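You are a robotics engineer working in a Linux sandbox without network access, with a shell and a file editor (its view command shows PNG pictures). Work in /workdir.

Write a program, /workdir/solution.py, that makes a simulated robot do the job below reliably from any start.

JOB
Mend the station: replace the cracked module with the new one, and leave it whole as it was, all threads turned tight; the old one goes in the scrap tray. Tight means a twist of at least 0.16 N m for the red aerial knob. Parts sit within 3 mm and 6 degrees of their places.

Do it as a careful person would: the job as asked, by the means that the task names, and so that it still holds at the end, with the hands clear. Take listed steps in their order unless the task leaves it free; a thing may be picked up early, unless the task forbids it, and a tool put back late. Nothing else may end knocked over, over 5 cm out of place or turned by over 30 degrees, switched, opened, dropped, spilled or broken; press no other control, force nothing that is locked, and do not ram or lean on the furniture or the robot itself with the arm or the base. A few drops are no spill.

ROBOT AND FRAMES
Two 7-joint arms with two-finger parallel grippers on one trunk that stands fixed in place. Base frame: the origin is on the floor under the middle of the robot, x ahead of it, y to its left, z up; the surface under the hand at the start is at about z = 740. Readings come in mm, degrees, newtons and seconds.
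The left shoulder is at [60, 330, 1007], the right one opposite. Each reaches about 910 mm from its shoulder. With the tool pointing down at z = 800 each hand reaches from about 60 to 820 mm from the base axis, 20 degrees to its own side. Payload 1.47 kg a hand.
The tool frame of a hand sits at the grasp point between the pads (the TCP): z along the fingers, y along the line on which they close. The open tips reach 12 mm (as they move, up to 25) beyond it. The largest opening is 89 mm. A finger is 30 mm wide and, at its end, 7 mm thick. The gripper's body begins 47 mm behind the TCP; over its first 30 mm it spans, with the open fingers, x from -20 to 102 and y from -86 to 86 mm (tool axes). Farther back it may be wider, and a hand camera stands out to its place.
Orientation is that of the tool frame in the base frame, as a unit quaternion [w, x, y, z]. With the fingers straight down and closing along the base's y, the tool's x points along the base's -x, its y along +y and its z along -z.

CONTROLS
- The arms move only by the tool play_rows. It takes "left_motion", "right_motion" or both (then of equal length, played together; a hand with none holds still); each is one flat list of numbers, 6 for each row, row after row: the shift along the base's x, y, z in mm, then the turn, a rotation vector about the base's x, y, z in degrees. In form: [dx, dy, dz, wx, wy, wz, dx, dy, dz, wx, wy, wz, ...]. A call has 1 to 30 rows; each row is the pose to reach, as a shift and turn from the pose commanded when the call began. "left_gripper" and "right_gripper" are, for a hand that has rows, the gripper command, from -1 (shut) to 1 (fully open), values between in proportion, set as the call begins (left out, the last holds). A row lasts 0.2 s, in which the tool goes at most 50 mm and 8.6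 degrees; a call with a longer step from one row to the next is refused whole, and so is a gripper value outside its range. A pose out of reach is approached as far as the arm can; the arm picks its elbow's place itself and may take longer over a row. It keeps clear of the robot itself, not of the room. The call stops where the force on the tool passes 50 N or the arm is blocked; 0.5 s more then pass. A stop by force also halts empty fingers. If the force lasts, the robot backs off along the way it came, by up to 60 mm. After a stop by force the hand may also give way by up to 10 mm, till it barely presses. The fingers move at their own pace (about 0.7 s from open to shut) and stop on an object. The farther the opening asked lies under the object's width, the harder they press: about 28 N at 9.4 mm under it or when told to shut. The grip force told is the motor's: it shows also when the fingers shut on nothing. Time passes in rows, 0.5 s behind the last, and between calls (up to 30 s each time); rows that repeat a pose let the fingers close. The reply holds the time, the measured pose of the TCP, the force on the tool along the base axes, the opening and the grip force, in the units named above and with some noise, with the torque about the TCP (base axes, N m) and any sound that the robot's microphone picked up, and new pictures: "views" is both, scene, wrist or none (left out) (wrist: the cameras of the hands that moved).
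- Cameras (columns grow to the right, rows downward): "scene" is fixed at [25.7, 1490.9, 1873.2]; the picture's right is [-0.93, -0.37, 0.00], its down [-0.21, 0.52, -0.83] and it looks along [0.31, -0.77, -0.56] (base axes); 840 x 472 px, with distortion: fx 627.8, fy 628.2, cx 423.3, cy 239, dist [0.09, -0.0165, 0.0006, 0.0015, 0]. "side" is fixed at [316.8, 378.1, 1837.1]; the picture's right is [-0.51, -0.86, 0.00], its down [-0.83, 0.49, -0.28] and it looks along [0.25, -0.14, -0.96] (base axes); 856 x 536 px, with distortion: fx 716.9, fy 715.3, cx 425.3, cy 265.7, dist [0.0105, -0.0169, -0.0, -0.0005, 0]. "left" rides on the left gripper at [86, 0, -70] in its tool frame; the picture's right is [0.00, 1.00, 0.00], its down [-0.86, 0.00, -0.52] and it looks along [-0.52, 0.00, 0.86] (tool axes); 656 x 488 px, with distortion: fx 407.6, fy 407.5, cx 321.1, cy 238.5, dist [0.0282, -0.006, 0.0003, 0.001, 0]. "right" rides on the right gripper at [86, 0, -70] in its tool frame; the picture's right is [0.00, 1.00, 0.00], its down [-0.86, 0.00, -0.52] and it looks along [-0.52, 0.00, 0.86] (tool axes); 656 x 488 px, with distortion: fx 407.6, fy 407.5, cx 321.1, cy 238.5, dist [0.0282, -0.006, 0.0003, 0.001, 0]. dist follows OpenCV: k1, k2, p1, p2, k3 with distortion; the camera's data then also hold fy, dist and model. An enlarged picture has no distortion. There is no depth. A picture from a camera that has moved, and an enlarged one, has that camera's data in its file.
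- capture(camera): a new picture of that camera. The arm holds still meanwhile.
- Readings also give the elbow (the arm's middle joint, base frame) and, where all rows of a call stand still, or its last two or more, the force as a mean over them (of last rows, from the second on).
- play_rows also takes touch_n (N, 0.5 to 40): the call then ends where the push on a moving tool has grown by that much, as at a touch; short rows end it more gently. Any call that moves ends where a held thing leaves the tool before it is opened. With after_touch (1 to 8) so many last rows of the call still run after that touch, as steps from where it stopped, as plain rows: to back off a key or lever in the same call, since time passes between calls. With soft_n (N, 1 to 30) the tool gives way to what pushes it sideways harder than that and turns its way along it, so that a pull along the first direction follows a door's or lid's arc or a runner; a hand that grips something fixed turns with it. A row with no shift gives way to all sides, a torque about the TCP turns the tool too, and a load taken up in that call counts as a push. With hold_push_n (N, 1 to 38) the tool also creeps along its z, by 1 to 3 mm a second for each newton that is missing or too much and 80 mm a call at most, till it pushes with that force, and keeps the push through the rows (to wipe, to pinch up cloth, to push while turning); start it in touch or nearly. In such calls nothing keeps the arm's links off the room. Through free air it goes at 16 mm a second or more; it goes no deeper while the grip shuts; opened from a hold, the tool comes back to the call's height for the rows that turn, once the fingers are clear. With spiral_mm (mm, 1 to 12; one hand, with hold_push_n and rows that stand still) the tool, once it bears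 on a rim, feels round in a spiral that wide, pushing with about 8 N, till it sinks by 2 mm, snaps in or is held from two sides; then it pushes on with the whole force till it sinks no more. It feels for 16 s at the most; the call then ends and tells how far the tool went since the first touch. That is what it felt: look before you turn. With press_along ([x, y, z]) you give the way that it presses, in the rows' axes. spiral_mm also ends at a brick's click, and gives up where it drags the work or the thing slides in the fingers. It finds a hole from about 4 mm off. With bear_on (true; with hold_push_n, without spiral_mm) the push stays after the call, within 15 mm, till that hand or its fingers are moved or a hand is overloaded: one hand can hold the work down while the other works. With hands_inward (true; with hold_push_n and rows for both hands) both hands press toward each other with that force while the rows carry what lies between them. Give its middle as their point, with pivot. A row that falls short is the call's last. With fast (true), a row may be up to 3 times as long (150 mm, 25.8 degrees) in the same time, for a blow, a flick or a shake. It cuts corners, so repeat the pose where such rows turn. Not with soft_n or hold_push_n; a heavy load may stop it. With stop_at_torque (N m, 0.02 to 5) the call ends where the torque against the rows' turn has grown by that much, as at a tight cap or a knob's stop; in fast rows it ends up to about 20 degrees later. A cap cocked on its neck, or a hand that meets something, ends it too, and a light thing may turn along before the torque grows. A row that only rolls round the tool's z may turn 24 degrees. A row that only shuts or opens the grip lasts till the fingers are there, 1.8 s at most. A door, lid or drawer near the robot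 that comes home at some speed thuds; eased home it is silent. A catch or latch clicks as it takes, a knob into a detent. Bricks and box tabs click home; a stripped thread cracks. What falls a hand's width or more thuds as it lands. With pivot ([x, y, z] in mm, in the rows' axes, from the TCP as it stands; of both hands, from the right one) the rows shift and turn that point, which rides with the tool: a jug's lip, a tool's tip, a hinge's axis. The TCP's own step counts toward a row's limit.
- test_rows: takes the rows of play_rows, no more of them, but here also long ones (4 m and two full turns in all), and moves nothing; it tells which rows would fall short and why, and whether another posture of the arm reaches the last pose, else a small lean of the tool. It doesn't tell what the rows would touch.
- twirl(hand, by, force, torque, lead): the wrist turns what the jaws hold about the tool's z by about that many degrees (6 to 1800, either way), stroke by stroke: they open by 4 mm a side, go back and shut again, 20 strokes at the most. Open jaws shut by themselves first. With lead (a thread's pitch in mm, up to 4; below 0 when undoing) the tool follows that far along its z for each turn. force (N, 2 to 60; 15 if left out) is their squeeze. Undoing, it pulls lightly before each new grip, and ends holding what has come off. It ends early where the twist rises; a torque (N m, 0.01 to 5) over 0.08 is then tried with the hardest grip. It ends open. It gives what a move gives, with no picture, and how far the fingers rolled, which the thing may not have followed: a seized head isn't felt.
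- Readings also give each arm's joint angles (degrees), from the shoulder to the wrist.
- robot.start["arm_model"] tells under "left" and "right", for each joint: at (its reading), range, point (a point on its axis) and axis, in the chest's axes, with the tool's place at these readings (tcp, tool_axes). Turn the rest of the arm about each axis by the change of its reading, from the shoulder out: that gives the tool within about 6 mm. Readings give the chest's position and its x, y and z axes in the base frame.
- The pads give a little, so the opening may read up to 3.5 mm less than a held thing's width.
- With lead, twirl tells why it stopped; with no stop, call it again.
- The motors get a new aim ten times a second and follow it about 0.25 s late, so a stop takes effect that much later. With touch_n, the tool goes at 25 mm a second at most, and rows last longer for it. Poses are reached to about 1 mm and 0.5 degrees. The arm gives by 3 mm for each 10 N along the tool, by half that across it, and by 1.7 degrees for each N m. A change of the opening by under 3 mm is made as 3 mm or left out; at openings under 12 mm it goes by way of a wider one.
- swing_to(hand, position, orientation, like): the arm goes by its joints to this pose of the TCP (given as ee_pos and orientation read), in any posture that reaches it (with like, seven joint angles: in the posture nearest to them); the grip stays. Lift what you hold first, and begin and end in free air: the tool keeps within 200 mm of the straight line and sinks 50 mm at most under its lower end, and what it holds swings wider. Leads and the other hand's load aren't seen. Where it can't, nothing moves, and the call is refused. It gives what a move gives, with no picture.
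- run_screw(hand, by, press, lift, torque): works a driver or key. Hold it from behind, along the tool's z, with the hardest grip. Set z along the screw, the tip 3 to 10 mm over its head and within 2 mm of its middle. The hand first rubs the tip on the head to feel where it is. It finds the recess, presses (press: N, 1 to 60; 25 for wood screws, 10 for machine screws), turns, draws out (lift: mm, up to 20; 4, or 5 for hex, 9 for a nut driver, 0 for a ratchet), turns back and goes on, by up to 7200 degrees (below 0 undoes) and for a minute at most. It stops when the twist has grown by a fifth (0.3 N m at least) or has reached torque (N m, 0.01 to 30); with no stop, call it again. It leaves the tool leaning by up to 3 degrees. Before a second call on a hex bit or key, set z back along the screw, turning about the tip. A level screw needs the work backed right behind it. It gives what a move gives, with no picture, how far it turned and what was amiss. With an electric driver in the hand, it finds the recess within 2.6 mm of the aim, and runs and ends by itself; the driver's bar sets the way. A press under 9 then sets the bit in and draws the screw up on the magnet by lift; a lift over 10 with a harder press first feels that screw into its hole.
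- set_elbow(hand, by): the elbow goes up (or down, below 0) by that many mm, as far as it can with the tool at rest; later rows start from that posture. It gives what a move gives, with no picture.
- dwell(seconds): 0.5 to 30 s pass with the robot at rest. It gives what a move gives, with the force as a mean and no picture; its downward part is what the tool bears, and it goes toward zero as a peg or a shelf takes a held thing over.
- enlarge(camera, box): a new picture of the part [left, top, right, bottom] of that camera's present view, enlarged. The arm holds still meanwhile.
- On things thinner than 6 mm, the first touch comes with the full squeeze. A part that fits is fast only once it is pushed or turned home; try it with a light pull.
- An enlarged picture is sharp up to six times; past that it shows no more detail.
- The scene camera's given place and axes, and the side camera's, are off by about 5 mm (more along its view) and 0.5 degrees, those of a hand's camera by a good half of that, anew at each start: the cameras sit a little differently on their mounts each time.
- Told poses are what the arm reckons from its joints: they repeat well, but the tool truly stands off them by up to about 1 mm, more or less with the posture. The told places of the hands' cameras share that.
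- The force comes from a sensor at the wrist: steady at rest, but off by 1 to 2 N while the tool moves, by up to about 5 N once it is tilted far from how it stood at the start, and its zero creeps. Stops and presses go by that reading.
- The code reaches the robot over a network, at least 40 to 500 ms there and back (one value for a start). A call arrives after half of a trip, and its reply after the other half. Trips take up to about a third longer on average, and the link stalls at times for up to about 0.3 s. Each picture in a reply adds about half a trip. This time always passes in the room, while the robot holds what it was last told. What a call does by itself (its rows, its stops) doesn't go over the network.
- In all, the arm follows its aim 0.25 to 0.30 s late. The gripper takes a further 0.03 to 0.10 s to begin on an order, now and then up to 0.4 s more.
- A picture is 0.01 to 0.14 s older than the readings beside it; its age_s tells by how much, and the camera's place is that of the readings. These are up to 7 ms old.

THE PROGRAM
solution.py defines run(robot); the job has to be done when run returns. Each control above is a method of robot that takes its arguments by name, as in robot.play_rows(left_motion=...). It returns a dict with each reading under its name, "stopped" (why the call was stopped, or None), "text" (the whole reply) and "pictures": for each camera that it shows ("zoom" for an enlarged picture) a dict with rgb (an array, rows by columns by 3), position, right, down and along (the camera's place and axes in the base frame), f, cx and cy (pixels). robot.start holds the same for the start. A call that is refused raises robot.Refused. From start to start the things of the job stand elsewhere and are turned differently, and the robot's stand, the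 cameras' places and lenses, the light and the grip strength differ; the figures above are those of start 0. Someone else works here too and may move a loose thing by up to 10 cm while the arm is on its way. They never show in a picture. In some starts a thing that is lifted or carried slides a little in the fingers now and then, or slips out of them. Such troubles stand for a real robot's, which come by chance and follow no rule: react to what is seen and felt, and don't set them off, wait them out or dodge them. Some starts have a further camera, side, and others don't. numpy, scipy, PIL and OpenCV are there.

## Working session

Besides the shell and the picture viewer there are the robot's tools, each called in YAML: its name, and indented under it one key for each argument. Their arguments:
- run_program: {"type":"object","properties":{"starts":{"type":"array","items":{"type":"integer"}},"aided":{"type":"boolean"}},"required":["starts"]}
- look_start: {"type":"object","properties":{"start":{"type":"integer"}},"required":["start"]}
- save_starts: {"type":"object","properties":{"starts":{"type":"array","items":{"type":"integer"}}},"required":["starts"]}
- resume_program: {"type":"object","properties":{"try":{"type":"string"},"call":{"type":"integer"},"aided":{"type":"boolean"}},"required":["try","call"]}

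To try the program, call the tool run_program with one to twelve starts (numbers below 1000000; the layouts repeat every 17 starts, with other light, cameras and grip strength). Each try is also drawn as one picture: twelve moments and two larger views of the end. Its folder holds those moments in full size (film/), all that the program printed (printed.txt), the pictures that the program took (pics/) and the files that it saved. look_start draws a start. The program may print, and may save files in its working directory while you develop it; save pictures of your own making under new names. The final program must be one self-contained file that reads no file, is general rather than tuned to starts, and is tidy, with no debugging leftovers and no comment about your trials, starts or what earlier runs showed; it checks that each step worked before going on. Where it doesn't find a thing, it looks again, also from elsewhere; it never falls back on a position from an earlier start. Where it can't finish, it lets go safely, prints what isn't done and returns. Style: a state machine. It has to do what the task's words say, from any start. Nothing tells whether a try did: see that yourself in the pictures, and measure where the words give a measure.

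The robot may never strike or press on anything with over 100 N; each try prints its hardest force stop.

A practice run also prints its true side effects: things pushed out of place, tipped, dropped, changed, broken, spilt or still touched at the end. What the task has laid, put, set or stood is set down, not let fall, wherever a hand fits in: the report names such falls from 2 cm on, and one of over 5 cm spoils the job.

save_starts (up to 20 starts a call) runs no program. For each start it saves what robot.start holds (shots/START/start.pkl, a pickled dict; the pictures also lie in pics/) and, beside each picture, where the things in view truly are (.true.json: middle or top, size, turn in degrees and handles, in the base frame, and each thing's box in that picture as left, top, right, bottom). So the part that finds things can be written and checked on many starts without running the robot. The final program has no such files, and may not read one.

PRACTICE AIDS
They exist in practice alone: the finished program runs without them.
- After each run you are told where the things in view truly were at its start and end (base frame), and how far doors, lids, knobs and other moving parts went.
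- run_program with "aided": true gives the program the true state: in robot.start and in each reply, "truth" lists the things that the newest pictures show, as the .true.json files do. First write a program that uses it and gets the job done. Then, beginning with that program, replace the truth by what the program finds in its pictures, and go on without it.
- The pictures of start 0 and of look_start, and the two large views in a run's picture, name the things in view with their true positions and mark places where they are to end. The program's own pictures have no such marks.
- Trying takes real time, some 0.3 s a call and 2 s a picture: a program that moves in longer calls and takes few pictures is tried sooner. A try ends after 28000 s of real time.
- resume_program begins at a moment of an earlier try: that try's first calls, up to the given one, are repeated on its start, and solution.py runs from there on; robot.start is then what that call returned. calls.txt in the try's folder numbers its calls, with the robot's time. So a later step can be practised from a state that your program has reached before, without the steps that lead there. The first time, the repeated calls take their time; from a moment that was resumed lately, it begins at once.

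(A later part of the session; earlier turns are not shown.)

```bash
cd /workdir && cat src/d_vision.py src/e_fitting.py
```

```text
# ----------------------------------------------------------------------------- pictures

FINGER_REACH = ([0, 15, 36, 46, 60, 75, 89], [24.5, 25.3, 24.4, 23.5, 20.9, 17.2, 12.3])
BINS = 8


def finger_reach(opening):
    """How far the finger tips stand beyond the tool point at this opening."""
    return float(np.interp(opening, *FINGER_REACH))


def box_corners(xs, ys, zs):
    return np.array([[x, y, z] for x in xs for y in ys for z in zs], float)


def finger_boxes(opening):
    """The corners of the boxes that enclose each finger and its links, in the tool frame."""
    gap, tip = opening / 2, finger_reach(opening)
    return [box_corners((-half, half), (side * (gap + y0), side * (gap + y1)), (tip - z0, tip - z1))
            for side in (-1, 1)
            for half, y0, y1, z0, z1 in ((15.5, 0, 7.5, 0, 24), (16.5, 0, 13, 20, 44), (20, 2, 30, 42, 66))]


class View:
    """A picture and the geometry of its camera; mount is the camera's true pose in its told frame."""

    def __init__(self, picture, tool=None, opening=None, mount=None):
        self.rgb = np.asarray(picture["rgb"])
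        self.size = np.array(self.rgb.shape[1::-1])
        axes = np.stack([picture["right"], picture["down"], picture["along"]], 1)
        self.told = Pose(picture["position"], Rotation.from_matrix(axes).as_matrix())
        self.camera = self.told @ mount if mount else self.told
        self.focal = np.array([picture["f"], picture.get("fy", picture["f"])])
        self.middle = np.array([picture["cx"], picture["cy"]])
        self.dist = picture.get("dist", np.zeros(5))
        self.tool, self.opening = tool, opening
        self.smooth = cv2.GaussianBlur(self.rgb.astype(np.float32) + 20, (0, 0), 0.8)
        self.log = np.log(self.smooth)
        self.tint = self.log[..., [0, 2]] - self.log[..., [1]]
        self.edge_maps = {}
        self.usable = np.ones(self.rgb.shape[:2], np.uint8)
        if tool:
            for corners in finger_boxes(opening):
                cv2.fillConvexPoly(self.usable, cv2.convexHull(self.project(tool.outer(corners)).astype(np.int32)), 0)

    def project(self, points):
        p = self.camera.inner(points)
        depth = np.maximum(p[..., 2], 1.0)
        x, y = np.clip(p[..., 0] / depth, -2, 2), np.clip(p[..., 1] / depth, -2, 2)
        k1, k2, p1, p2, k3 = self.dist
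        r2 = np.minimum(x * x + y * y, 2.0)
        gain = 1 + r2 * (k1 + r2 * (k2 + r2 * k3))
        bent = np.stack([x * gain + 2 * p1 * x * y + p2 * (r2 + 2 * x * x),
                         y * gain + p1 * (r2 + 2 * y * y) + 2 * p2 * x * y], -1)
        return np.where(p[..., 2:] > 1, bent * self.focal + self.middle, -1e3)

    def cells(self, pixels):
        """The row and column of each pixel, and whether it lies in the picture."""
        inside = np.all((pixels > 2) & (pixels < self.size - 3), -1)
        cells = np.rint(np.clip(pixels, 0, self.size - 1)).astype(int)
        return cells[..., 1], cells[..., 0], inside

    def shows(self, points):
        rows, columns, inside = self.cells(self.project(points))
        return inside & (self.usable[rows, columns] > 0)

    def scale(self, point):
        """Pixels per mm at this point."""
        return self.focal[0] / max(self.camera.inner(point)[2], 30.0)

    def painted(self, points, hue, pale=0.38):
        """Whether the picture shows paint of this hue at each point; without a hue, paint that is so pale."""
        rows, columns, inside = self.cells(self.project(points))
        red, blue = np.moveaxis(self.tint[rows, columns], -1, 0)
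        if hue is None:
            match = np.hypot(red, blue) < pale
        else:
            match = (np.hypot(red, blue) > 0.2) & (np.abs(wrap(np.degrees(np.arctan2(blue, red)) - hue)) < 20)
        return match & inside & (self.usable[rows, columns] > 0)

    def edge_map(self, blur):
        """For each direction and pixel, how much more of an edge there is than in the neighbourhood."""
        if blur not in self.edge_maps:
            gx, gy = (cv2.Sobel(self.log, cv2.CV_32F, *d, ksize=3) / 8 for d in ((1, 0), (0, 1)))
            c, s = np.sum(gx * gx - gy * gy, 2), np.sum(2 * gx * gy, 2)
            power = np.hypot(c, s) + 1e-9
            strength = power / (power + 0.05 ** 2)
            maps = []
            for angle in np.arange(BINS) * 2 * np.pi / BINS:
                edge = (strength * np.maximum((c * np.cos(angle) + s * np.sin(angle)) / power, 0) ** 2).astype("f4")
                maps.append(cv2.GaussianBlur(edge, (0, 0), blur) - cv2.blur(edge, (int(6 * blur) + 13,) * 2))
            self.edge_maps[blur] = np.array(maps) * self.usable
        return self.edge_maps[blur]

    def edge_scores(self, points, tangents, moved, blur):
        """How well edges lie on those of the picture, for each of many moved copies of their points."""
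        normals = self.normals(points, tangents)
        bins = np.rint(np.arctan2(normals[:, 1], normals[:, 0]) * BINS / np.pi).astype(int) % BINS
        rows, columns, inside = self.cells(self.project(moved))
        return np.mean(self.edge_map(blur)[bins, rows, columns] * inside, 1)

    def normals(self, points, tangents):
        along = unit(self.project(points + 0.1 * tangents) - self.project(points))
        return np.stack([-along[:, 1], along[:, 0]], 1)

    def nearest_edges(self, pixels, normals, reach):
        """Along each normal, the offset to the most likely edge, and that edge's weight (0: none)."""
        offsets = np.arange(-np.ceil(reach) - 2, np.ceil(reach) + 2.1, 0.5)
        along = np.stack([normals[:, 1], -normals[:, 0]], 1)
        grid = pixels[:, None] + offsets[None, :, None] * normals[:, None]
        strips = np.mean([cv2.remap(self.smooth, (grid + k * along[:, None]).astype("f4"), None, cv2.INTER_LINEAR,
                                    borderMode=cv2.BORDER_REPLICATE) for k in (-1.5, 0, 1.5)], 0)
        slope = np.linalg.norm(strips[:, 2:] - strips[:, :-2], axis=2)
        before, here, after, offsets = slope[:, :-2], slope[:, 1:-1], slope[:, 2:], offsets[2:-2]
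        contrast = here / strips[:, 2:-2].mean(2)
        strength = np.where((here >= before) & (here > after) & (contrast > 0.018), contrast / (contrast + 0.05), 0)
        best = np.argmax(strength * np.exp(-0.5 * (offsets / (0.6 * reach)) ** 2), 1)
        pick = np.arange(len(best)), best
        fine = 0.25 * (after[pick] - before[pick]) / np.maximum(2 * here[pick] - after[pick] - before[pick], 1e-6)
        return offsets[best] + np.clip(fine, -0.25, 0.25), strength[pick]


# ----------------------------------------------------------------------------- finding things
# A body is a list of (part, pose) in the body's own frame.  A doubt is six numbers: how far the
# body may be shifted along, and turned about, each of three axes.

Fit = namedtuple("Fit", "pose quality")


def alone(part):
    return [(part, ORIGIN)]


def placed(body, pose):
    return [(shape, pose @ place) for part, place in body for shape in (*part.shapes, *part.limbs)]


def hidden(points, eye, solids):
    """Which of the points the solids hide from the eye."""
    steps = np.concatenate([np.arange(1.0, 40, 1.5), np.arange(40.0, 200, 2.5)])
    rays = points[:, None] + unit(eye - points)[:, None] * steps[:, None]
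    covered = np.zeros(len(points), bool)
    for shape, pose in solids:
        covered[~covered] = shape.holds(pose.inner(rays[~covered])).any(1)
    return covered


def visible_edges(view, body, pose, others=(), most=700):
    """The points and tangents of a body's edges that this view should show."""
    solids, eye = placed(body, pose), view.camera.p
    pieces = [(at.outer(p), t @ at.R.T) for shape, at in solids for p, t in shape.edges(at.inner(eye))]
    points, tangents = (np.concatenate(column) for column in zip(*pieces))
    keep = np.flatnonzero(view.shows(points))
    keep = keep[::1 + len(keep) // most]
    keep = keep[~hidden(points[keep], eye, solids + list(others))]
    return points[keep], tangents[keep]


def paint_share(view, body, pose, shifts=np.zeros((1, 3))):
    """For each shift of a body, the share of its paint that the picture shows in the right places."""
    coloured = [(part, place) for part, place in body if part.hue is not None] or body
    return np.mean([view.painted((pose @ place).outer(part.core) + shifts[:, None], part.hue).mean(1)
                    for part, place in coloured], 0)


def shift_grid(half_x, half_y, step):
    xs, ys = (np.linspace(-half, half, 2 * int(np.ceil(half / step)) + 1) for half in (half_x, half_y))
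    return np.stack(np.meshgrid(xs, ys, 0.0), -1).reshape(-1, 3)


def candidates(view, body, guess, radius, turns=(0,), others=()):
    """Rough fits of a body up to radius beside the guess, the best first and no two in one place."""
    found, grid = [], shift_grid(radius, radius, 6)
    for angle in turns:
        pose = guess.turned(angle)
        likely = grid[paint_share(view, body, pose, grid) >= 0.45]
        tiles = np.rint(likely / 80)
        for tile in np.unique(tiles, axis=0):
            inside = likely[np.all(tiles == tile, 1)]
            middle = pose.shifted((inside.min(0) + inside.max(0)) / 2)
            points, tangents = visible_edges(view, body, middle, others, most=250)
            if len(points) >= 20:
                shifts = shift_grid(*np.ptp(inside, axis=0)[:2] / 2 + 3, 2.5 / view.scale(middle.p))
                scores = view.edge_scores(points, tangents, points + shifts[:, None], 2.0)
                best = middle.shifted(shifts[np.argmax(scores)])
                found.append(Fit(best, scores.max() * paint_share(view, body, best)[0] ** 0.5))
    found.sort(key=lambda fit: -fit.quality)
    return [fit for i, fit in enumerate(found) if all(apart(fit.pose.p, other.pose.p) > 15 for other in found[:i])]


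def anneal(view, body, pose, doubt, others, axes, random):
    """The pose within the doubt that lays the edges best, by drawing ever closer round the good ones."""
    points, tangents = visible_edges(view, body, pose, others, most=250)
    if len(points) < 20:
        return pose
    pivot = Pose(points.mean(0), axes)
    own, draws = pivot.inner(points), random.uniform(-1, 1, (2500, 6))
    for blur, spread in ((4.0, 0.2), (4.0, 0.12), (2.0, 0.07), (2.0, 0.04), (1.0, 0.02), (1.0, 0.0)):
        motions = draws * doubt
        moved = pivot.outer(own @ turn(-motions[:, 3:]) + motions[:, None, :3])
        best = np.argsort(-view.edge_scores(points, tangents, moved, blur))[:40]
        draws = np.clip(np.tile(draws[best], (20, 1)) + random.normal(0, spread, (800, 6)), -1, 1)
    return pivot @ Pose(motions[best[0], :3], turn(motions[best[0], 3:])) @ pivot.inverse() @ pose


def motion_slopes(view, points, normals, frame):
    """How far each edge moves across itself in the picture per mm and degree of a motion in frame."""
    here = view.project(points)
    slope = np.stack([np.sum((view.project(points + 0.05 * e) - here) * normals, 1) / 0.05 for e in frame.R.T], 1)
    return np.hstack([slope, np.radians(np.cross(frame.inner(points), slope))])


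def tukey(residuals, limit):
    return np.maximum(1 - (residuals / limit) ** 2, 0) ** 2


def refine(view, body, pose, doubt, others, axes):
    """Pull a body's edges onto the nearest ones of the picture; the quality is the share that meet one."""
    moved = np.zeros(6)
    for i, reach in enumerate((4, 3, 2, 1.5, 1.5)):
        if i % 2 == 0:
            points, tangents = visible_edges(view, body, pose, others)
            if len(points) < 20:
                return Fit(pose, 0.0)
            own_points, own_tangents = pose.inner(points), tangents @ pose.R
        points = pose.outer(own_points)
        normals = view.normals(points, own_tangents @ pose.R.T)
        offsets, strengths = view.nearest_edges(view.project(points), normals, reach)
        slopes = motion_slopes(view, points, normals, Pose(pose.p, axes)) * doubt
        step = np.zeros(6)
        for limit in (1.6 * reach, reach, 0.8 * reach):
            weighted = slopes.T * (strengths * tukey(offsets - slopes @ step, limit))
            step = np.linalg.solve(weighted @ slopes + 8 * np.eye(6), weighted @ offsets - 8 * moved)
        moved += step
        pose = Pose(pose.p + axes @ (step * doubt)[:3], turn(axes @ (step * doubt)[3:]) @ pose.R)
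    met = (strengths > 0) * tukey(offsets - slopes @ step, 1.6) * np.minimum(1.5 * strengths + 0.2, 1)
    return Fit(pose, float(met.mean()))


def fit_near(view, body, guess, doubt, others=(), axes=np.eye(3)):
    """The best fit of a body within the doubt round the guess."""
    doubt, random = np.array(doubt, float), np.random.default_rng(0)
    plain = refine(view, body, guess, doubt, others, axes)
    starts = [anneal(view, body, guess, doubt, others, axes, random) for _ in range(3)]
    best = max((refine(view, body, start, doubt, others, axes) for start in starts), key=lambda fit: fit.quality)
    return best if best.quality > plain.quality + 0.015 else plain


def best_turn(views, part, pose, others):
    """The pose of a part, turned about its own axis by as little as lays its limbs best on those in the views."""
    limbs = alone(replace(part, shapes=[]))
    others = [*others, *((shape, pose) for shape in part.shapes)]

    def score(view, turned):
        points, tangents = visible_edges(view, limbs, turned, others, most=400)
        edges = view.edge_scores(points, tangents, points[None], 2.0)[0] if len(points) >= 8 else 0.0
        return edges * len(points) * (0.2 + paint_share(view, limbs, turned)[0] if part.hue else 1)

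    turns = [pose @ ORIGIN.turned(angle) for angle in np.arange(-part.period / 2, part.period / 2, 2.5)]
    return max(turns, key=lambda turned: sum(score(view, turned) for view in views))


def calibrate(sightings, body, mount):
    """The camera's mount and the body's place that agree best with its fits, given as (view, pose)."""
    seen = []
    for view, pose in sightings:
        points, tangents = visible_edges(view, body, pose, most=300)
        seen.append((view, pose.inner(points), view.project(points), view.normals(points, tangents)))
    start = Pose([*np.mean([pose.p[:2] for view, pose in sightings], 0), BOARD_Z])

    def residuals(x):
        misfits = [x / [3, 3, 3, 0.3, 0.3, 0.3, 20, 20, 0.2, 0.5]]
        for view, own, pixels, normals in seen:
            view.camera = view.told @ Pose(x[:3], turn(x[3:6]))
            misses = view.project(start.shifted(x[6:9]).turned(x[9]).outer(own)) - pixels
            misfits.append(0.3 * np.sum(misses * normals, 1))
        return np.concatenate(misfits)

    x = least_squares(residuals, np.r_[mount.p, turn_vector(mount.R), np.zeros(4)]).x
    residuals(x)
    return Pose(x[:3], turn(x[3:6])), start.shifted(x[6:9])


class Floor:
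    """A map of the table: where the board lies, and where board and table have been seen to be bare."""
    CELL, CORNER, SHAPE = 5.0, np.array([275.0, -500.0]), (130, 280)

    def __init__(self):
        xy = self.CORNER + self.CELL * np.moveaxis(np.indices(self.SHAPE), 0, -1)
        self.places = np.dstack([xy, np.full(self.SHAPE, (TABLE_Z + BOARD_Z) / 2)])
        self.votes = {hue: np.zeros(self.SHAPE, "f4") for hue in (WOOD, None)}
        self.barred = np.pad(np.zeros(np.array(self.SHAPE) - 2, bool), 1, constant_values=True)
        self.board = self.bare = None

    def add(self, view):
        for hue, votes in self.votes.items():
            votes += view.shows(self.places) * np.where(view.painted(self.places, hue, 0.25), 2, -1)
        wood, grey = (cv2.medianBlur(np.sign(votes), 5) for votes in self.votes.values())
        self.board = self.find_board(wood)
        inset = self.inset(self.board.inner(self.places))
        bare = np.where(inset > 0, grey > 0, wood > 0) & (np.abs(inset) > self.CELL) & ~self.barred
        bare &= self.board.inner(self.places)[..., 0] < BOARD_HALF[0]
        self.bare = self.CELL * cv2.distanceTransform(bare.astype(np.uint8), cv2.DIST_L2, 5)

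    @staticmethod
    def inset(points):
        """How far points, given in the board's frame, lie inside its edges."""
        return np.min(BOARD_HALF - np.abs(points[..., :2]), -1)

    def find_board(self, wood):
        """The pose of the rectangle that has wood just outside its edges and none just inside."""
        offsets, fits = self.CELL * np.moveaxis(np.mgrid[-55:56, -92:93, :1], 0, -1)[:, :, 0], []
        for angle in np.arange(-12, 12.1, 0.75):
            inset = self.inset(offsets @ about_z(angle))
            scores = cv2.filter2D(wood, -1, -np.sign(inset) * (np.abs(inset) < 25), borderType=cv2.BORDER_CONSTANT)
            fits.append(Fit(Pose(self.places.reshape(-1, 3)[scores.argmax()], about_z(angle)), scores.max()))
        return max(fits, key=lambda fit: fit.quality).pose

    def bar(self, point, radius):
        distances = np.linalg.norm((self.places - point)[..., :2], axis=2)
        self.barred |= distances < radius
        self.bare = np.minimum(self.bare, distances - radius)

    def room(self, points):
        """How far round each point the surface is bare and level."""
        cells = np.clip(np.rint((points[..., :2] - self.CORNER) / self.CELL).astype(int), 0, np.array(self.SHAPE) - 1)
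        return self.bare[cells[..., 0], cells[..., 1]]

    def height(self, points):
        return np.where(self.inset(self.board.inner(points)) > 0, BOARD_Z, TABLE_Z)

    def before_leaflet(self, points):
        """How far points are in front of the leaflet, which leans back from the board's far edge."""
        return BOARD_HALF[0] - self.board.inner(points)[..., 0] + 0.4 * (points[..., 2] - BOARD_Z)
```

```bash
cd /workdir && cat src/f_hand.py src/g_plan.py
```

```text
# ----------------------------------------------------------------------------- the hands

DOWN = np.diag([-1.0, 1.0, -1.0])
PAD = np.array([0.0, 0.0, 12.0])        # the middle of the pads, in the tool frame
WIDE = 89.0
TIPPED_HOLD, TIPPED_PITCH = 20.0, -60.0 # how a part that has lain on its side is held when it stands again
ARM_SPAN, WRIST_BACK, WRIST_ASIDE = 649.0, 247.0, 76.0
ROLL_LIMIT = 150.0                      # the last joint is kept within this angle
CRUISE_Z = 1055.0                       # a hand and its load swing clear of the station at this height

# Postures of the left arm, which the right one mirrors: the tool point from the shoulder, and the joints.
# Between them the elbow moves straight back, so it stays clear of a wall beside the robot.
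READY = (390, -100, 93), (-14, -14, 0, 110, 0, 84, 135)
FOLDED = (200, -10, 243), (-3, -39, 0, 101, 0, 118, 135)


class Setback(Exception):
    """A step has not come out as it should."""


def hand_axes(heading, pitch=0):
    """The fingers point down, or by pitch ahead; the camera rides on the rear side."""
    return about_z(heading) @ turn([0, -pitch, 0]) @ DOWN


def heading_of(tool):
    return bearing(tool.R[:, 1]) - 90


def grasp_at(height, heading, pitch):
    """The pose of the tool in the frame of a part that the pads hold at this height."""
    axes = hand_axes(heading, pitch)
    return Pose(height * UP - axes @ PAD, axes)


def grasps_of(part, pitch):
    return [grasp_at(part.hold - pitch / 15, heading, pitch) for heading in part.jaws]


def tipping_grasps(part, pose, ground):
    """Grasps of a part that lies on its side, from which tipping the hand back stands it up."""
    grasps = []
    for end in (1,) if part is KNOB else (1, -1):
        pad = pose.outer(min(part.hold, TIPPED_HOLD) * UP if end > 0 else (part.height - min(part.hold, TIPPED_HOLD)) * UP)
        pad[2] = max(pad[2], ground + TIPPED_HOLD + 1.5)
        axes = hand_axes(bearing(-end * pose.R[:, 2]), 90 + TIPPED_PITCH)
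        grasps.append(pose.inverse() @ Pose(pad - axes @ PAD, axes))
    return grasps


def hull(opening):
    """Points on the outside of the fingers, and of the gripper's body and camera, in the tool frame."""
    body = box_corners(np.linspace(-20, 102, 7), np.linspace(-86, 86, 9), (-47, -77))
    camera = box_corners((-45, 0, 60, 115), (-45, 0, 45), (-100, -150))
    wrist = box_corners((-70, 0, 70), (-70, 0, 70), (-200, -250, -300))
    return np.vstack(finger_boxes(opening)), np.vstack([body, camera, wrist])


class Hand:
    def __init__(self, robot, side):
        self.robot, self.side, self.sign = robot, side, 1 if side == "left" else -1
        self.shoulder = np.array([60.0, 330.0 * self.sign, 1007.0])
        self.mount = ORIGIN                 # the camera's true pose in its told frame
        self.part = self.grip = None        # what it holds, and that part's pose in the tool frame
        self.note(robot.start)
        self.aim = self.pose                # the pose last commanded
        self.unloaded = self.force

    def note(self, reply):
        w, x, y, z = reply[f"{self.side}_orientation"]
        self.pose = Pose(reply[f"{self.side}_ee_pos"], Rotation.from_quat([x, y, z, w]).as_matrix())
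        self.opening = reply[f"{self.side}_width"]
        self.force = np.array(reply[f"{self.side}_wrist_force"])
        self.twist = reply[f"{self.side}_ft_torque"][2]
        self.roll = reply[f"{self.side}_joint angles"][6]

    @property
    def load(self):
        """The pose of the part in the fingers."""
        return self.pose @ self.grip

    @property
    def holding(self):
        return self.part is not None and self.opening > self.part.width - 8

    @property
    def push(self):
        """The force that has come on the tool since it was last known to be free."""
        return self.force - self.unloaded

    # What the arm can do

    def to_wrist(self, tool):
        line = tool.p - WRIST_BACK * tool.R[:, 2] - self.shoulder
        return line - WRIST_ASIDE * unit(line - (line @ tool.R[:, 2]) * tool.R[:, 2])

    def slack(self, tool):
        """How much farther the arm could stretch."""
        return ARM_SPAN - np.linalg.norm(self.to_wrist(tool))

    def winding(self, tool):
        """About the angle that the last joint takes for this pose."""
        return self.sign * bearing(tool.R.T @ (self.to_wrist(tool) * [1, 1, 0]))

    def within_reach(self, tool):
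        while self.slack(tool) < 10 and apart(tool.p, self.shoulder) > 200:
            tool = tool.shifted(2 * unit((self.shoulder - tool.p) * [1, 1, 0]))
        return tool

    def over(self, point, winding=None):
        """The pose at this point, fingers down, that brings the last joint to about this angle."""
        winding = np.copysign(135, self.roll) if winding is None else winding
        return Pose(point, hand_axes(bearing(point - self.shoulder) + 180 + self.sign * winding))

    # Moving

    def send(self, poses, opening=None, **options):
        """Play one call of rows; True if the touch or twist asked for has stopped it."""
        rows = [[*(pose.p - self.aim.p), *turn_vector(pose.R @ self.aim.R.T)] for pose in poses]
        if opening is not None:
            options[f"{self.side}_gripper"] = float(np.clip(2 * opening / WIDE - 1, -1, 1))
        return self.arrive(self.robot.play_rows(**{f"{self.side}_motion": np.ravel(rows).tolist()}, **options),
                           poses[-1])

    def arrive(self, reply, goal):
        self.note(reply)
        self.aim = self.pose if reply["stopped"] or self.miss(goal) > 6 else goal
        if self.part and not self.holding:
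            raise Setback(f"the {self.part.name} has slipped out of the fingers")
        if reply["stopped"] and "asked" not in reply["stopped"]:
            raise Setback(f"the {self.side} arm was {reply['stopped']}")
        return bool(reply["stopped"])

    def miss(self, goal):
        return np.linalg.norm(self.pose.p - goal.p) + np.linalg.norm(turn_vector(self.pose.R @ goal.R.T))

    def follow(self, poses, **options):
        for first in range(0, len(poses), 30):
            batch = poses[first:first + 30]
            if self.send(batch, **options):
                return True
            if self.miss(batch[-1]) > 6 and self.send(self.line(self.aim, batch[-1], 20), **options):
                return True
            if self.miss(batch[-1]) > 6:
                raise Setback(f"the {self.side} arm falls short of its aim")
        return False

    @staticmethod
    def line(start, goal, step=40.0, swing=0.0):
        """Poses from start to goal; the heading turns the way round that comes nearest to swing."""
        swing += wrap(heading_of(goal) - heading_of(start) - swing)
        lean = turn_vector(about_z(-swing) @ goal.R @ start.R.T)
        count = 1 + int(max(np.linalg.norm(goal.p - start.p) / step, (abs(swing) + np.linalg.norm(lean)) / 7.5))
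        return [Pose(start.p + t * (goal.p - start.p), about_z(t * swing) @ turn(t * lean) @ start.R)
                for t in np.arange(1, count + 1) / count]

    def move(self, goal, step=25.0, **options):
        self.follow(self.line(self.aim, goal, step), **options)

    def swing(self, goal, joints):
        """Go by the joints, to the posture nearest to the given one."""
        quaternion = np.roll(Rotation.from_matrix(goal.R).as_quat(), 1)
        self.arrive(self.robot.swing_to(hand=self.side, position=goal.p.tolist(), orientation=quaternion.tolist(),
                                        like=[float(angle) for angle in joints]), goal)

    def cross(self, goal, splits=3):
        """Swing through free air to a posture with the elbow up; a way that is refused is halved."""
        try:
            self.swing(goal, [-self.sign * bearing(self.to_wrist(goal)), 20, 0, 90, 0, 70, self.winding(goal)])
        except self.robot.Refused:
            way = self.line(self.aim, goal, swing=self.sign * (self.winding(goal) - self.roll))
            if splits and len(way) > 2:
                self.cross(self.within_reach(way[len(way) // 2 - 1]), splits - 1)
                self.cross(goal, splits - 1)
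            else:
                self.follow(way)

    def rise(self, opening=None):
        if self.aim.p[2] < CRUISE_Z - 1 or opening:
            self.move(self.within_reach(self.aim.at_height(max(self.aim.p[2], CRUISE_Z))), step=40, opening=opening)

    def travel(self, goal, opening=None):
        """Go up, across and down to the goal, or as near to it as the arm reaches."""
        self.rise(opening)
        self.cross(self.within_reach(goal.at_height(max(goal.p[2], CRUISE_Z))))
        self.move(self.within_reach(goal), step=40)
        self.unloaded = self.force

    def assume(self, posture):
        point, joints = (np.array(values, float) for values in posture)
        point[1] *= self.sign
        joints[::2] *= self.sign
        goal = self.over(self.shoulder + point, joints[6])
        if posture is READY:
            self.cross(goal)
        else:
            self.swing(goal, joints)

    def withdraw(self):
        self.rise()
        self.assume(READY)
        self.assume(FOLDED)

    def feel(self, goal, force=4.0, step=4.0):
        """Go straight to the goal; True if something is touched on the way."""
        return self.follow(self.line(self.aim, goal, step), touch_n=force)

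    def slide(self, height):
        """Go straight up or down to this height, yielding to what rubs; False if the way is blocked."""
        stalls = 0
        while stalls < 2:
            before = self.pose.p[2]
            if not self.feel(self.aim.at_height(height)):
                return True
            stalls += abs(self.pose.p[2] - before) < 2
        return False

    def spin(self, start, angle, rise=0.0, step=23.0, **options):
        """From a pose close by, turn about the vertical and rise evenly; True if a twist has stopped it."""
        steps = np.linspace(0, 1, min(28, 2 + int(abs(angle) / step)))
        return self.send([self.aim, start, *(start.turned(angle * t).raised(rise * t) for t in steps)], **options)

    # Gripping and looking

    def set_opening(self, opening):
        self.send([self.aim] * 2, opening=opening)

    def squeeze(self, part):
        self.set_opening(0)
        if abs(self.opening - part.width + 1) > 4:
            raise Setback(f"the fingers have not closed on the {part.name}")

    def let_go(self):
        self.part = self.grip = None
        self.set_opening(min(self.opening + 16, WIDE))

    def view_in(self, reply):
        return View(reply["pictures"][self.side], self.pose, self.opening, self.mount)

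    def look(self):
        return self.view_in(self.robot.capture(camera=self.side))

    def look_at(self, point, distance, winding=None):
        self.travel(self.over(point + distance * UP, winding), opening=WIDE)
        return self.look()


# ----------------------------------------------------------------------------- what is known of the table

HOVER = 55.0                            # how high over its goal a hand stops to look
CLEAR = 12.0                            # how far over the rod's tip a part is free of it
WALL_Y = -400.0                         # a hand never goes farther to the right


class Table:
    """Where the things are.  Parts on the stand are in stack, in its frame; the others in loose."""

    def __init__(self):
        self.stand = None
        self.stack = {part: Pose(part.seat * UP) for part in BROKEN}
        self.loose = {}
        self.home_yaw = {}              # how the parts that show a turn belong on the stand
        self.floor = Floor()

    @property
    def top(self):
        return list(self.stack)[-1]

    @property
    def tip_z(self):
        return self.stand.p[2] + ROD_TIP

    def station(self, without=None):
        return [(part, place) for part, place in self.stack.items() if part is not without]

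    def solids(self, without):
        """The shapes that may hide the given part."""
        return placed(self.station(without), self.stand)

    def pose(self, part):
        return self.stand @ self.stack[part] if part in self.stack else self.loose[part]

    def set_yaw(self, part, yaw):
        self.stack[part] = Pose(self.stack[part].p, about_z(yaw))

    def sits_right(self, part):
        place = self.stack[part]
        twisted = part.period and abs(wrap(place.yaw - self.home_yaw[part], part.period)) > 3.5
        return part is KNOB or (abs(place.p[2] - part.seat) < 2.5 and not twisted)

    def is_sound(self):
        """Whether the station is right as far as it is built."""
        return all(part is wanted and self.sits_right(part) for part, wanted in zip(self.stack, MENDED))

    def on_the_rod(self, pose):
        return apart(pose.p, self.stand.p) < 12 and pose.p[2] < self.tip_z + CLEAR - 3

    def ground(self, point):
        """The height at which a loose thing would rest at this point."""
        if self.stand and apart(point, self.stand.p) < 55:
            return self.stand.p[2] + STAND_BASE
        return float(self.floor.height(point))

    def has_fallen(self, part):
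        return self.loose[part].lean > 50

    def in_the_tray(self, part):
        if not {part, TRAY} <= set(self.loose):
            return False
        middle = self.loose[TRAY].inner(self.loose[part].outer(part.height / 2 * UP))
        return bool(np.all(np.abs(middle) < [45, 35, 35]))

    def posts(self, *without):
        """Everything but the given parts as upright cylinders: x, y, radius, top."""
        posts = [] if STAND in without else [[*self.stand.p[:2], 4.0, self.tip_z]]
        for part in (part for part in [*self.stack, *self.loose] if part not in without):
            pose, half = self.pose(part), part.height / 2
            upright, aslant = np.abs(pose.R[2, 2]), np.hypot(*pose.R[:2, 2])
            for x, y, radius in part.cover:
                middle = pose.outer([x, y, half])
                posts.append([*middle[:2], np.hypot(radius, half * aslant), middle[2] + half * upright + radius * aslant])
        return np.array(posts)

    def clearance(self, tool, opening, *without):
        """How near a hand at this pose comes to the room and to things other than the given ones."""
        fingers, rest = (tool.outer(points) for points in hull(opening))
        points, posts = np.vstack([fingers, rest]), self.posts(*without)
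        if np.any(fingers[:, 2] < self.floor.height(fingers) - 1.5):
            return -1.0
        beside = np.linalg.norm(points[:, None, :2] - posts[:, :2], axis=2) - posts[:, 2]
        return min(np.maximum(beside, points[:, None, 2] - posts[:, 3]).min(), self.floor.before_leaflet(points).min(),
                   np.min(rest[:, 2] - self.floor.height(rest)), points[:, 1].min() - WALL_Y)

    def free_spots(self, part, yaws, near, shoulder):
        """Poses on bare ground with room for the part, the handiest first."""
        places, posts, spots = self.floor.places[::3, ::3].reshape(-1, 3), self.posts(part), []
        circles = np.array([*part.cover, (0, 0, 36)], float)
        cost = np.linalg.norm((places - near)[:, :2], axis=1)
        cost += 2 * np.maximum(np.linalg.norm((places - shoulder)[:, :2], axis=1) - 600, 0)
        for point, radius in self.kept_free(part, near, shoulder):
            cost += 3 * np.maximum(radius + circles[:, 2].max() - np.linalg.norm((places - point)[:, :2], axis=1), 0)
        for i, yaw in enumerate(yaws):
            middles = places[:, None, :2] + circles[:, :2] @ about_z(yaw)[:2, :2].T
            gaps = np.linalg.norm(middles[:, :, None] - posts[:, :2], axis=3) - posts[:, 2]
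            room = np.min(np.minimum(self.floor.room(middles) - 3, gaps.min(2) - 12) - circles[:, 2], 1)
            costs = cost + 6 * np.maximum(20 - room, 0) + 30 * (i > 0)
            spots += [(costs[k], Pose(places[k], about_z(yaw))) for k in np.flatnonzero(room >= 0)]
        spots.sort(key=lambda spot: spot[0])
        return [pose.at_height(self.floor.height(pose.p)) for _, pose in spots]

    def kept_free(self, part, near, shoulder):
        """Circles in which the part would be in the way later on."""
        circles = [(self.loose[thing].p, 125) for thing in (NEW, TRAY) if thing in self.loose and thing is not part]
        if part in (KNOB, CREW, NEW):
            circles.append((self.stand.p, 195))
        if part is not RING and CRACKED in self.stack and RING in self.stack:
            circles += [(spot.p, 130) for spot in self.free_spots(RING, [0], near, shoulder)[:1]]
        return circles


# ----------------------------------------------------------------------------- choosing grasps and places

Aim = namedtuple("Aim", "pose lift turns inside")   # lift: how far the part must go straight up from there
Choice = namedtuple("Choice", "ease value")
EASY = 20.0


def any_turn(period=0):
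    return sorted(wrap(np.arange(0, 360, period or 15)), key=abs)


def ease_at(table, hand, part, tool, aim):
    """The least of the margins that a hand has at a pose; below zero it won't do."""
    ease = min(hand.slack(tool) - 4, hand.slack(tool.raised(aim.lift)) - 4, ROLL_LIMIT - abs(hand.winding(tool)), EASY)
    return min(ease, 3 * (table.clearance(tool, part.width + 20, part, *aim.inside) - 3)) if ease > -5 else ease


def best_placing(table, hand, part, grasp, aim):
    """The turn of the part at an aim that suits the hand best; it is turned no more than need be."""
    best = Choice(-np.inf, None)
    for angle in aim.turns:
        pose = aim.pose @ ORIGIN.turned(angle)
        ease = ease_at(table, hand, part, pose @ grasp, aim)
        merit = ease - (angle != 0) * np.clip(ease / 2, 0, 8)
        if merit > best.ease:
            best = Choice(merit, pose)
        if ease >= EASY:
            break
    return best


def best_grasp(table, hand, part, grasps, *aims):
    """The grasp with which a hand does best at all the aims, or None."""
    best = Choice(-np.inf, None)
    for grasp in grasps:
        bother = abs(hand.winding(aims[0].pose @ grasp) - hand.roll) / 100
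        ease = EASY
        for aim in aims:
            if ease > 0 and ease - bother > best.ease:
                ease = min(ease, best_placing(table, hand, part, grasp, aim).ease)
        if ease > 0 and ease - bother > best.ease:
            best = Choice(ease - bother, grasp)
    return best.value
```

```bash
cd /workdir && sed -n 1,340p src/h_job.py
```

```text
# ----------------------------------------------------------------------------- the state machine

MOST_SETBACKS, MOST_STEPS = 14, 400
NUDGE = 130.0                           # how far from its last place a thing is looked for
FAIR_FIT, GOOD_FIT, SURE_FIT = 0.42, 0.5, 0.65
LOOKOUTS = (520, 20, 0), (430, -30, 140), (420, 300, -140), (520, 330, 0), (450, -60, -140)    # x, y, winding
STROKE = 305.0                          # how far the knob is turned with one grip
LIGHT, HEAVY = 2.5, 4.0                 # how far the hand is pressed down on the knob
TWISTS = (0.27, 3), (0.27, 4), (0.21, 5), (0.19, 6)     # tries at tightening: N m, and degrees a row


def turns_of(part, step):
    """The turns under which a part has to be looked for."""
    return np.arange(0, part.period or 1, step)


def doubt_of(part, shift, height, lean, yaw):
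    return shift, shift, height, lean, lean, yaw if part.period else 0


def stances_of(part):
    """The ways in which a part may rest on the origin, each with the turns under which to look for it."""
    stances = [(ORIGIN, turns_of(part, 10))]
    if not part.period:
        lying = Pose([0, 0, part.width / 2], turn([0, 90, 0]))
        stances.append((lying, np.arange(0, 360 if part is KNOB else 180, 20)))
    return stances


class Job:
    """Each state is a method that returns the next state, or None at the end."""

    def __init__(self, robot):
        self.robot = robot
        self.left, self.right = Hand(robot, "left"), Hand(robot, "right")
        self.hand = self.left               # the one at work; the other one rests
        self.part = None                    # the one being dealt with
        self.table = Table()
        self.unsure = {STAND, NEW, TRAY}    # things to be looked for before going on
        self.stray = None                   # a part that lies too near the station to be taken
        self.scrapped = self.tight = False
        self.setbacks = 0

    def run(self):
        state, steps = self.survey, 0
        while state:
            try:
                state = state()
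            except (Setback, self.robot.Refused) as trouble:
                print(f"Setback in {state.__name__}: {trouble}")
                state = self.recover if state != self.give_up else None
                self.setbacks += 1
            steps += 1
            if state and (self.setbacks > MOST_SETBACKS or steps > MOST_STEPS):
                state = self.give_up

    # Deciding

    def choose(self):
        table = self.table
        if STAND in self.unsure:
            return self.measure_station
        if self.unsure:
            self.part = max(self.unsure, key=lambda part: part.name)
            return self.find_part
        if self.stray:
            self.part = self.stray
            return self.fetch_to_move
        if not table.is_sound():
            self.part = table.top
            return self.unscrew if self.part is KNOB else self.take_off
        if not self.scrapped:
            self.part = CRACKED
            return self.fetch_for_tray
        if len(table.stack) < len(MENDED):
            self.part = MENDED[len(table.stack)]
            return self.fetch_for_rod
        self.part = KNOB
        return self.inspect if self.tight else self.screw_on

    def here(self, part):
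        """The aim of taking a part where it is."""
        pose = self.table.pose(part)
        if part in self.table.stack:
            return Aim(pose, self.table.tip_z + CLEAR - pose.p[2], [0], tuple(self.table.stack))
        return Aim(pose, HOVER, [0], (TRAY,) if self.table.in_the_tray(part) else ())

    def on_rod(self, part):
        pose = self.table.stand.raised(part.seat).turned(self.table.home_yaw.get(part, 0))
        return Aim(pose, ROD_TIP + CLEAR - part.seat, any_turn(part.period), tuple(self.table.stack))

    def in_tray(self):
        return Aim(Pose(self.table.loose[TRAY].outer(TRAY_FLOOR * UP)), HOVER, any_turn(), (TRAY,))

    def use(self, hand):
        if hand is not self.hand:
            self.hand.withdraw()
            self.hand = hand
            hand.assume(READY)
        return hand

    # Looking

    def survey(self):
        """Get a first idea of the table from the pictures at the start."""
        views = [hand.view_in(self.robot.start) for hand in (self.left, self.right)]
        for view in views:
            self.table.floor.add(view)
        for pose in self.glimpse(views, self.table.station(), [(ORIGIN, turns_of(ARRAY, 20))])[:1]:
            self.table.stand = Pose(pose.p)
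        for part in (NEW, TRAY):
            for pose in self.glimpse(views, alone(part), stances_of(part)[:1])[:1]:
                self.table.loose[part] = pose
        self.right.withdraw()
        return self.choose

    def likeliest(self, fits):
        """The poses of these fits, the best first, without those on the drawings of the leaflet."""
        poses = [fit.pose for fit in sorted(fits, key=lambda fit: -fit.quality)]
        return [pose for pose in poses if self.table.floor.before_leaflet(pose.p) > 0]

    def glimpse(self, views, body, stances):
        """The likeliest places of a body anywhere on the table."""
        middle = Pose([600, 100, BOARD_Z])
        return self.likeliest(fit for view in views for stance, turns in stances
                              for fit in candidates(view, body, middle @ stance, 480, turns))[:2]

    def guesses(self, last, body, stances):
        """Places to look closely at: the last known one, then those that views from elsewhere suggest."""
        if last:
            yield last
        for x, y, winding in LOOKOUTS:
            view = self.use(self.left).look_at(np.array([x, y, TABLE_Z]), 395, winding)
            self.table.floor.add(view)
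            yield from self.glimpse([view], body, stances)

    def look_down_on(self, point):
        """A view of a point from as close as a hand can safely come."""
        point = np.array([point[0], max(point[1], WALL_Y + 130), point[2]])
        beyond_left = point[1] < -100 and self.left.slack(self.left.over(point + 150 * UP)) < -100
        hand = self.use(self.right if beyond_left else self.left)
        for distance in range(150, 300, 20):
            if self.table.clearance(hand.within_reach(hand.over(point + distance * UP)), WIDE) > 25:
                break
        return hand.look_at(point, distance)

    def settle(self, view, part, guess):
        """The fit of a loose part close to a guess: as it rests on level ground, or else aslant."""
        body, others = alone(part), self.table.solids(part)
        if guess.lean > 50:
            starts = [(guess, (10, 10, 12, 45, 45, 25) if part is KNOB else (10, 10, 6, 15, 15, 15))]
        else:
            level = Pose(guess.p, about_z(guess.yaw)).at_height(self.table.ground(guess.p))
            starts = [(level, doubt_of(part, 10, 1.5, 2, 8)), (guess, doubt_of(part, 10, 7, 22, 8))]
        fits = [fit_near(view, body, start, doubt, others) for start, doubt in starts]
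        if part.limbs:
            turned = best_turn([view], part, max(fits, key=lambda fit: fit.quality).pose, others)
            fits.append(fit_near(view, body, turned, doubt_of(part, 3, 2, 3, 4), others))
        fits = [Fit(pose, (quality - 0.04 * (pose.lean > 4)) * (paint_share(view, body, pose)[0] >= 0.3))
                for pose, quality in fits]
        return max(fits, key=lambda fit: fit.quality)

    def recognise(self, view, part, guess):
        """The pose of a loose part, if the view shows it at the guess or a little way off."""
        best = self.settle(view, part, guess)
        spot = Pose(guess.p, about_z(guess.yaw)).at_height(BOARD_Z - 3)
        for stance, turns in stances_of(part):
            if best.quality < SURE_FIT:
                turns = wrap(turns, part.period or 360)
                rough = candidates(view, alone(part), spot @ stance, NUDGE, turns, self.table.solids(part))
                fits = [self.settle(view, part, pose) for pose in self.likeliest(rough)[:3]]
                best = max([best, *fits], key=lambda fit: fit.quality)
        return best.pose if best.quality >= GOOD_FIT else None

    def find_part(self):
        part, table = self.part, self.table
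        for guess in self.guesses(table.loose.pop(part, None), alone(part), stances_of(part)):
            view = self.look_down_on(guess.p)
            table.floor.add(view)
            pose = self.recognise(view, part, guess)
            if pose:
                table.loose[part] = pose
                self.unsure.remove(part)
                self.scrapped = table.in_the_tray(CRACKED)
                return self.choose
        raise Setback(f"the {part.name} is not to be found")

    def search_rod(self):
        """See whether a part that was lost over the station has fallen onto the rod."""
        table, part = self.table, self.part
        view = self.use(self.left).look_at(table.stand.p, 250)
        height = THREAD_END - 2 if part is KNOB else table.stack[table.top].p[2] + table.top.height
        pose = Pose(table.stand.p, table.loose[part].R).raised(height)
        if part.limbs:
            pose = best_turn([view], part, pose, table.solids(part))
        pose, quality = fit_near(view, alone(part), pose, doubt_of(part, 2.5, 3, 5, 5), table.solids(part))
        if quality >= GOOD_FIT and table.on_the_rod(pose) and paint_share(view, alone(part), pose)[0] >= 0.3:
            table.stack[part] = Pose(height * UP, about_z(pose.yaw))
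            del table.loose[part]
            self.unsure.remove(part)
        return self.choose

    def fit_seated(self, view, part, stand, height=2, yaw=5):
        """The fit of one part of the station."""
        others = placed(self.table.station(part), stand)
        return fit_near(view, alone(part), stand @ self.table.stack[part], doubt_of(part, 0.7, height, 0, yaw), others)

    def measure_turn(self, views, part, stand):
        """Note how a part of the station is turned."""
        table = self.table
        yaw = best_turn(views, part, stand @ table.stack[part], placed(table.station(part), stand)).yaw
        table.set_yaw(part, yaw)
        table.set_yaw(part, yaw + np.median([wrap(self.fit_seated(view, part, stand).pose.yaw - yaw) for view in views]))

    def sight_station(self, view, guess):
        """The stand's pose if this view shows it near the guess; the turns of its parts are noted."""
        table, before = self.table, dict(self.table.stack)
        turns = turns_of(ARRAY, 20) if ARRAY in table.stack else [0]
        for pose, _ in candidates(view, table.station(), guess.at_height(BOARD_Z), NUDGE, turns)[:2]:
            stand = fit_near(view, table.station(ARRAY), Pose(pose.p), (8, 8, 6, 0.5, 0.5, 0)).pose
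            for part in (part for part in reversed(before) if part.period):
                self.measure_turn([view], part, stand)
            fit = fit_near(view, table.station(), stand, (2, 2, 2, 0.5, 0.5, 0))
            if fit.quality >= FAIR_FIT:
                return fit.pose
            table.stack = dict(before)
        return None

    def measure_station(self):
        """Look at the station from all round, which gives its place and the camera's true mount."""
        table, hand = self.table, self.left
        ring_before = table.stack.get(RING)
        for guess in self.guesses(table.stand, table.station(), [(ORIGIN, turns_of(ARRAY, 20))]):
            stand = self.sight_station(self.use(hand).look_at(guess.p, 290), guess)
            if stand:
                break
        else:
            raise Setback("the station is not to be found")
        sightings = []
        for winding in np.copysign(1, hand.roll) * np.array([135, 45, -45, -135]):
            view = hand.look_at(stand.at_height(BOARD_Z).p, 265, winding)
            table.floor.add(view)
            fit = fit_near(view, table.station(), stand, (12, 12, 3, 0.5, 0.5, 0))
            if fit.quality >= FAIR_FIT:
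                sightings.append((view, fit.pose))
        if len(sightings) < 3:
            raise Setback("the station does not show clearly")
        hand.mount, table.stand = calibrate(sightings, table.station(), hand.mount)
        for part in (part for part in table.stack if part.period):
            self.measure_turn([view for view, _ in sightings], part, table.stand)
        if not table.home_yaw:
            table.home_yaw = {part: table.stack[part].yaw for part in (RING, ARRAY)}
        elif ring_before:
            drift = wrap(table.stack[RING].yaw - ring_before.yaw, RING.period)
            table.home_yaw = {part: yaw + drift for part, yaw in table.home_yaw.items()}
        self.unsure.remove(STAND)
        return self.choose

    def check_station(self, view):
        """Make sure that the stand is where it was measured, and follow it if it has crept."""
        table = self.table
        held = placed(alone(self.hand.part), self.hand.load) if self.hand.part else []
        fit = fit_near(view, table.station(), table.stand, (8, 8, 0, 0, 0, 0), held)
        if fit.quality < FAIR_FIT:
            self.unsure.add(STAND)
            raise Setback("the station is not as it was")
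        if apart(fit.pose.p, table.stand.p) > 1.2:
            table.stand = fit.pose

    def check_grip(self, view):
        """Measure how the part sits in the fingers; False if that can't be seen."""
        hand, fits = self.hand, []
        for shift, lean in ((9, 15), (16, 40)):
            doubt = shift, 2.5, shift, 3, lean, 10 if hand.part.period else 0
            fits.append(fit_near(view, alone(hand.part), hand.load, doubt, axes=hand.pose.R))
            if fits[-1].quality >= SURE_FIT:
                break
        fit = max(fits, key=lambda fit: fit.quality)
        if fit.quality >= GOOD_FIT:
            hand.grip = hand.pose.inverse() @ fit.pose
        return fit.quality >= GOOD_FIT

    # Taking things up

    def still_there(self, part):
        """Look again at a loose part; False if it has moved by more than a little."""
        expected, pose = self.table.loose[part], self.recognise(self.hand.look(), part, self.table.loose[part])
        if not pose:
            self.unsure.add(part)
            raise Setback(f"the {part.name} is not where it was")
        self.table.loose[part] = pose
        return apart(pose.p, expected.p) < 12 and np.linalg.norm(turn_vector(pose.R @ expected.R.T)) < 15

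    def reach_for(self, part, grasp):
        """Put the open fingers round a part; False if it turns out to be somewhere else."""
        hand, table = self.hand, self.table
        goal = table.pose(part) @ grasp
        hover = max(goal.p[2] + HOVER, table.tip_z + 35 if part in table.stack else 0)
        hand.travel(goal.at_height(hover), opening=WIDE)
        if part in table.stack:
            self.check_station(hand.look())
        elif not self.still_there(part):
            return False
        goal = table.pose(part) @ grasp
        hand.move(hand.within_reach(goal.raised(part.height + 15)), opening=part.width + 20)
        if hand.feel(goal, force=3, step=5):
            raise Setback(f"the fingers have met something on the way to the {part.name}")
        if part in table.loose and not self.still_there(part):
            return False
        if apart((table.pose(part) @ grasp).p, goal.p) > 2.5:
            hand.feel(Pose((table.pose(part) @ grasp).p, goal.R).at_height(goal.p[2]), force=3)
        return True

    def take(self, part):
        """Grip the part between the fingers and lift it clear."""
        hand, table = self.hand, self.table
        hand.squeeze(part)
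        hand.part, hand.grip = part, hand.pose.inverse() @ table.pose(part)
        hand.grip.p[1] -= hand.grip.outer(part.hold * UP)[1]
        if part is self.stray:
            self.stray = None
        if table.loose.pop(part, None):
            hand.move(hand.within_reach(hand.aim.raised(HOVER)), step=15)
        else:
            del table.stack[part]
            self.draw_off()

    def draw_off(self):
        hand = self.hand
        if not hand.slide(hand.pose.p[2] + self.table.tip_z + CLEAR - hand.load.p[2]):
            raise Setback(f"the {hand.part.name} does not come off the rod")

    def take_off(self):
        hand, part = self.use(self.left), self.part
        plans = [([], self.park)]
        if part is CRACKED:
            plans.insert(0, ([self.in_tray()], self.scrap))
        elif list(self.table.stack) == MENDED[:len(self.table.stack)] and not self.table.sits_right(part):
            plans.insert(0, ([self.on_rod(part)], self.thread_on))
        for aims, next_state in plans:
```

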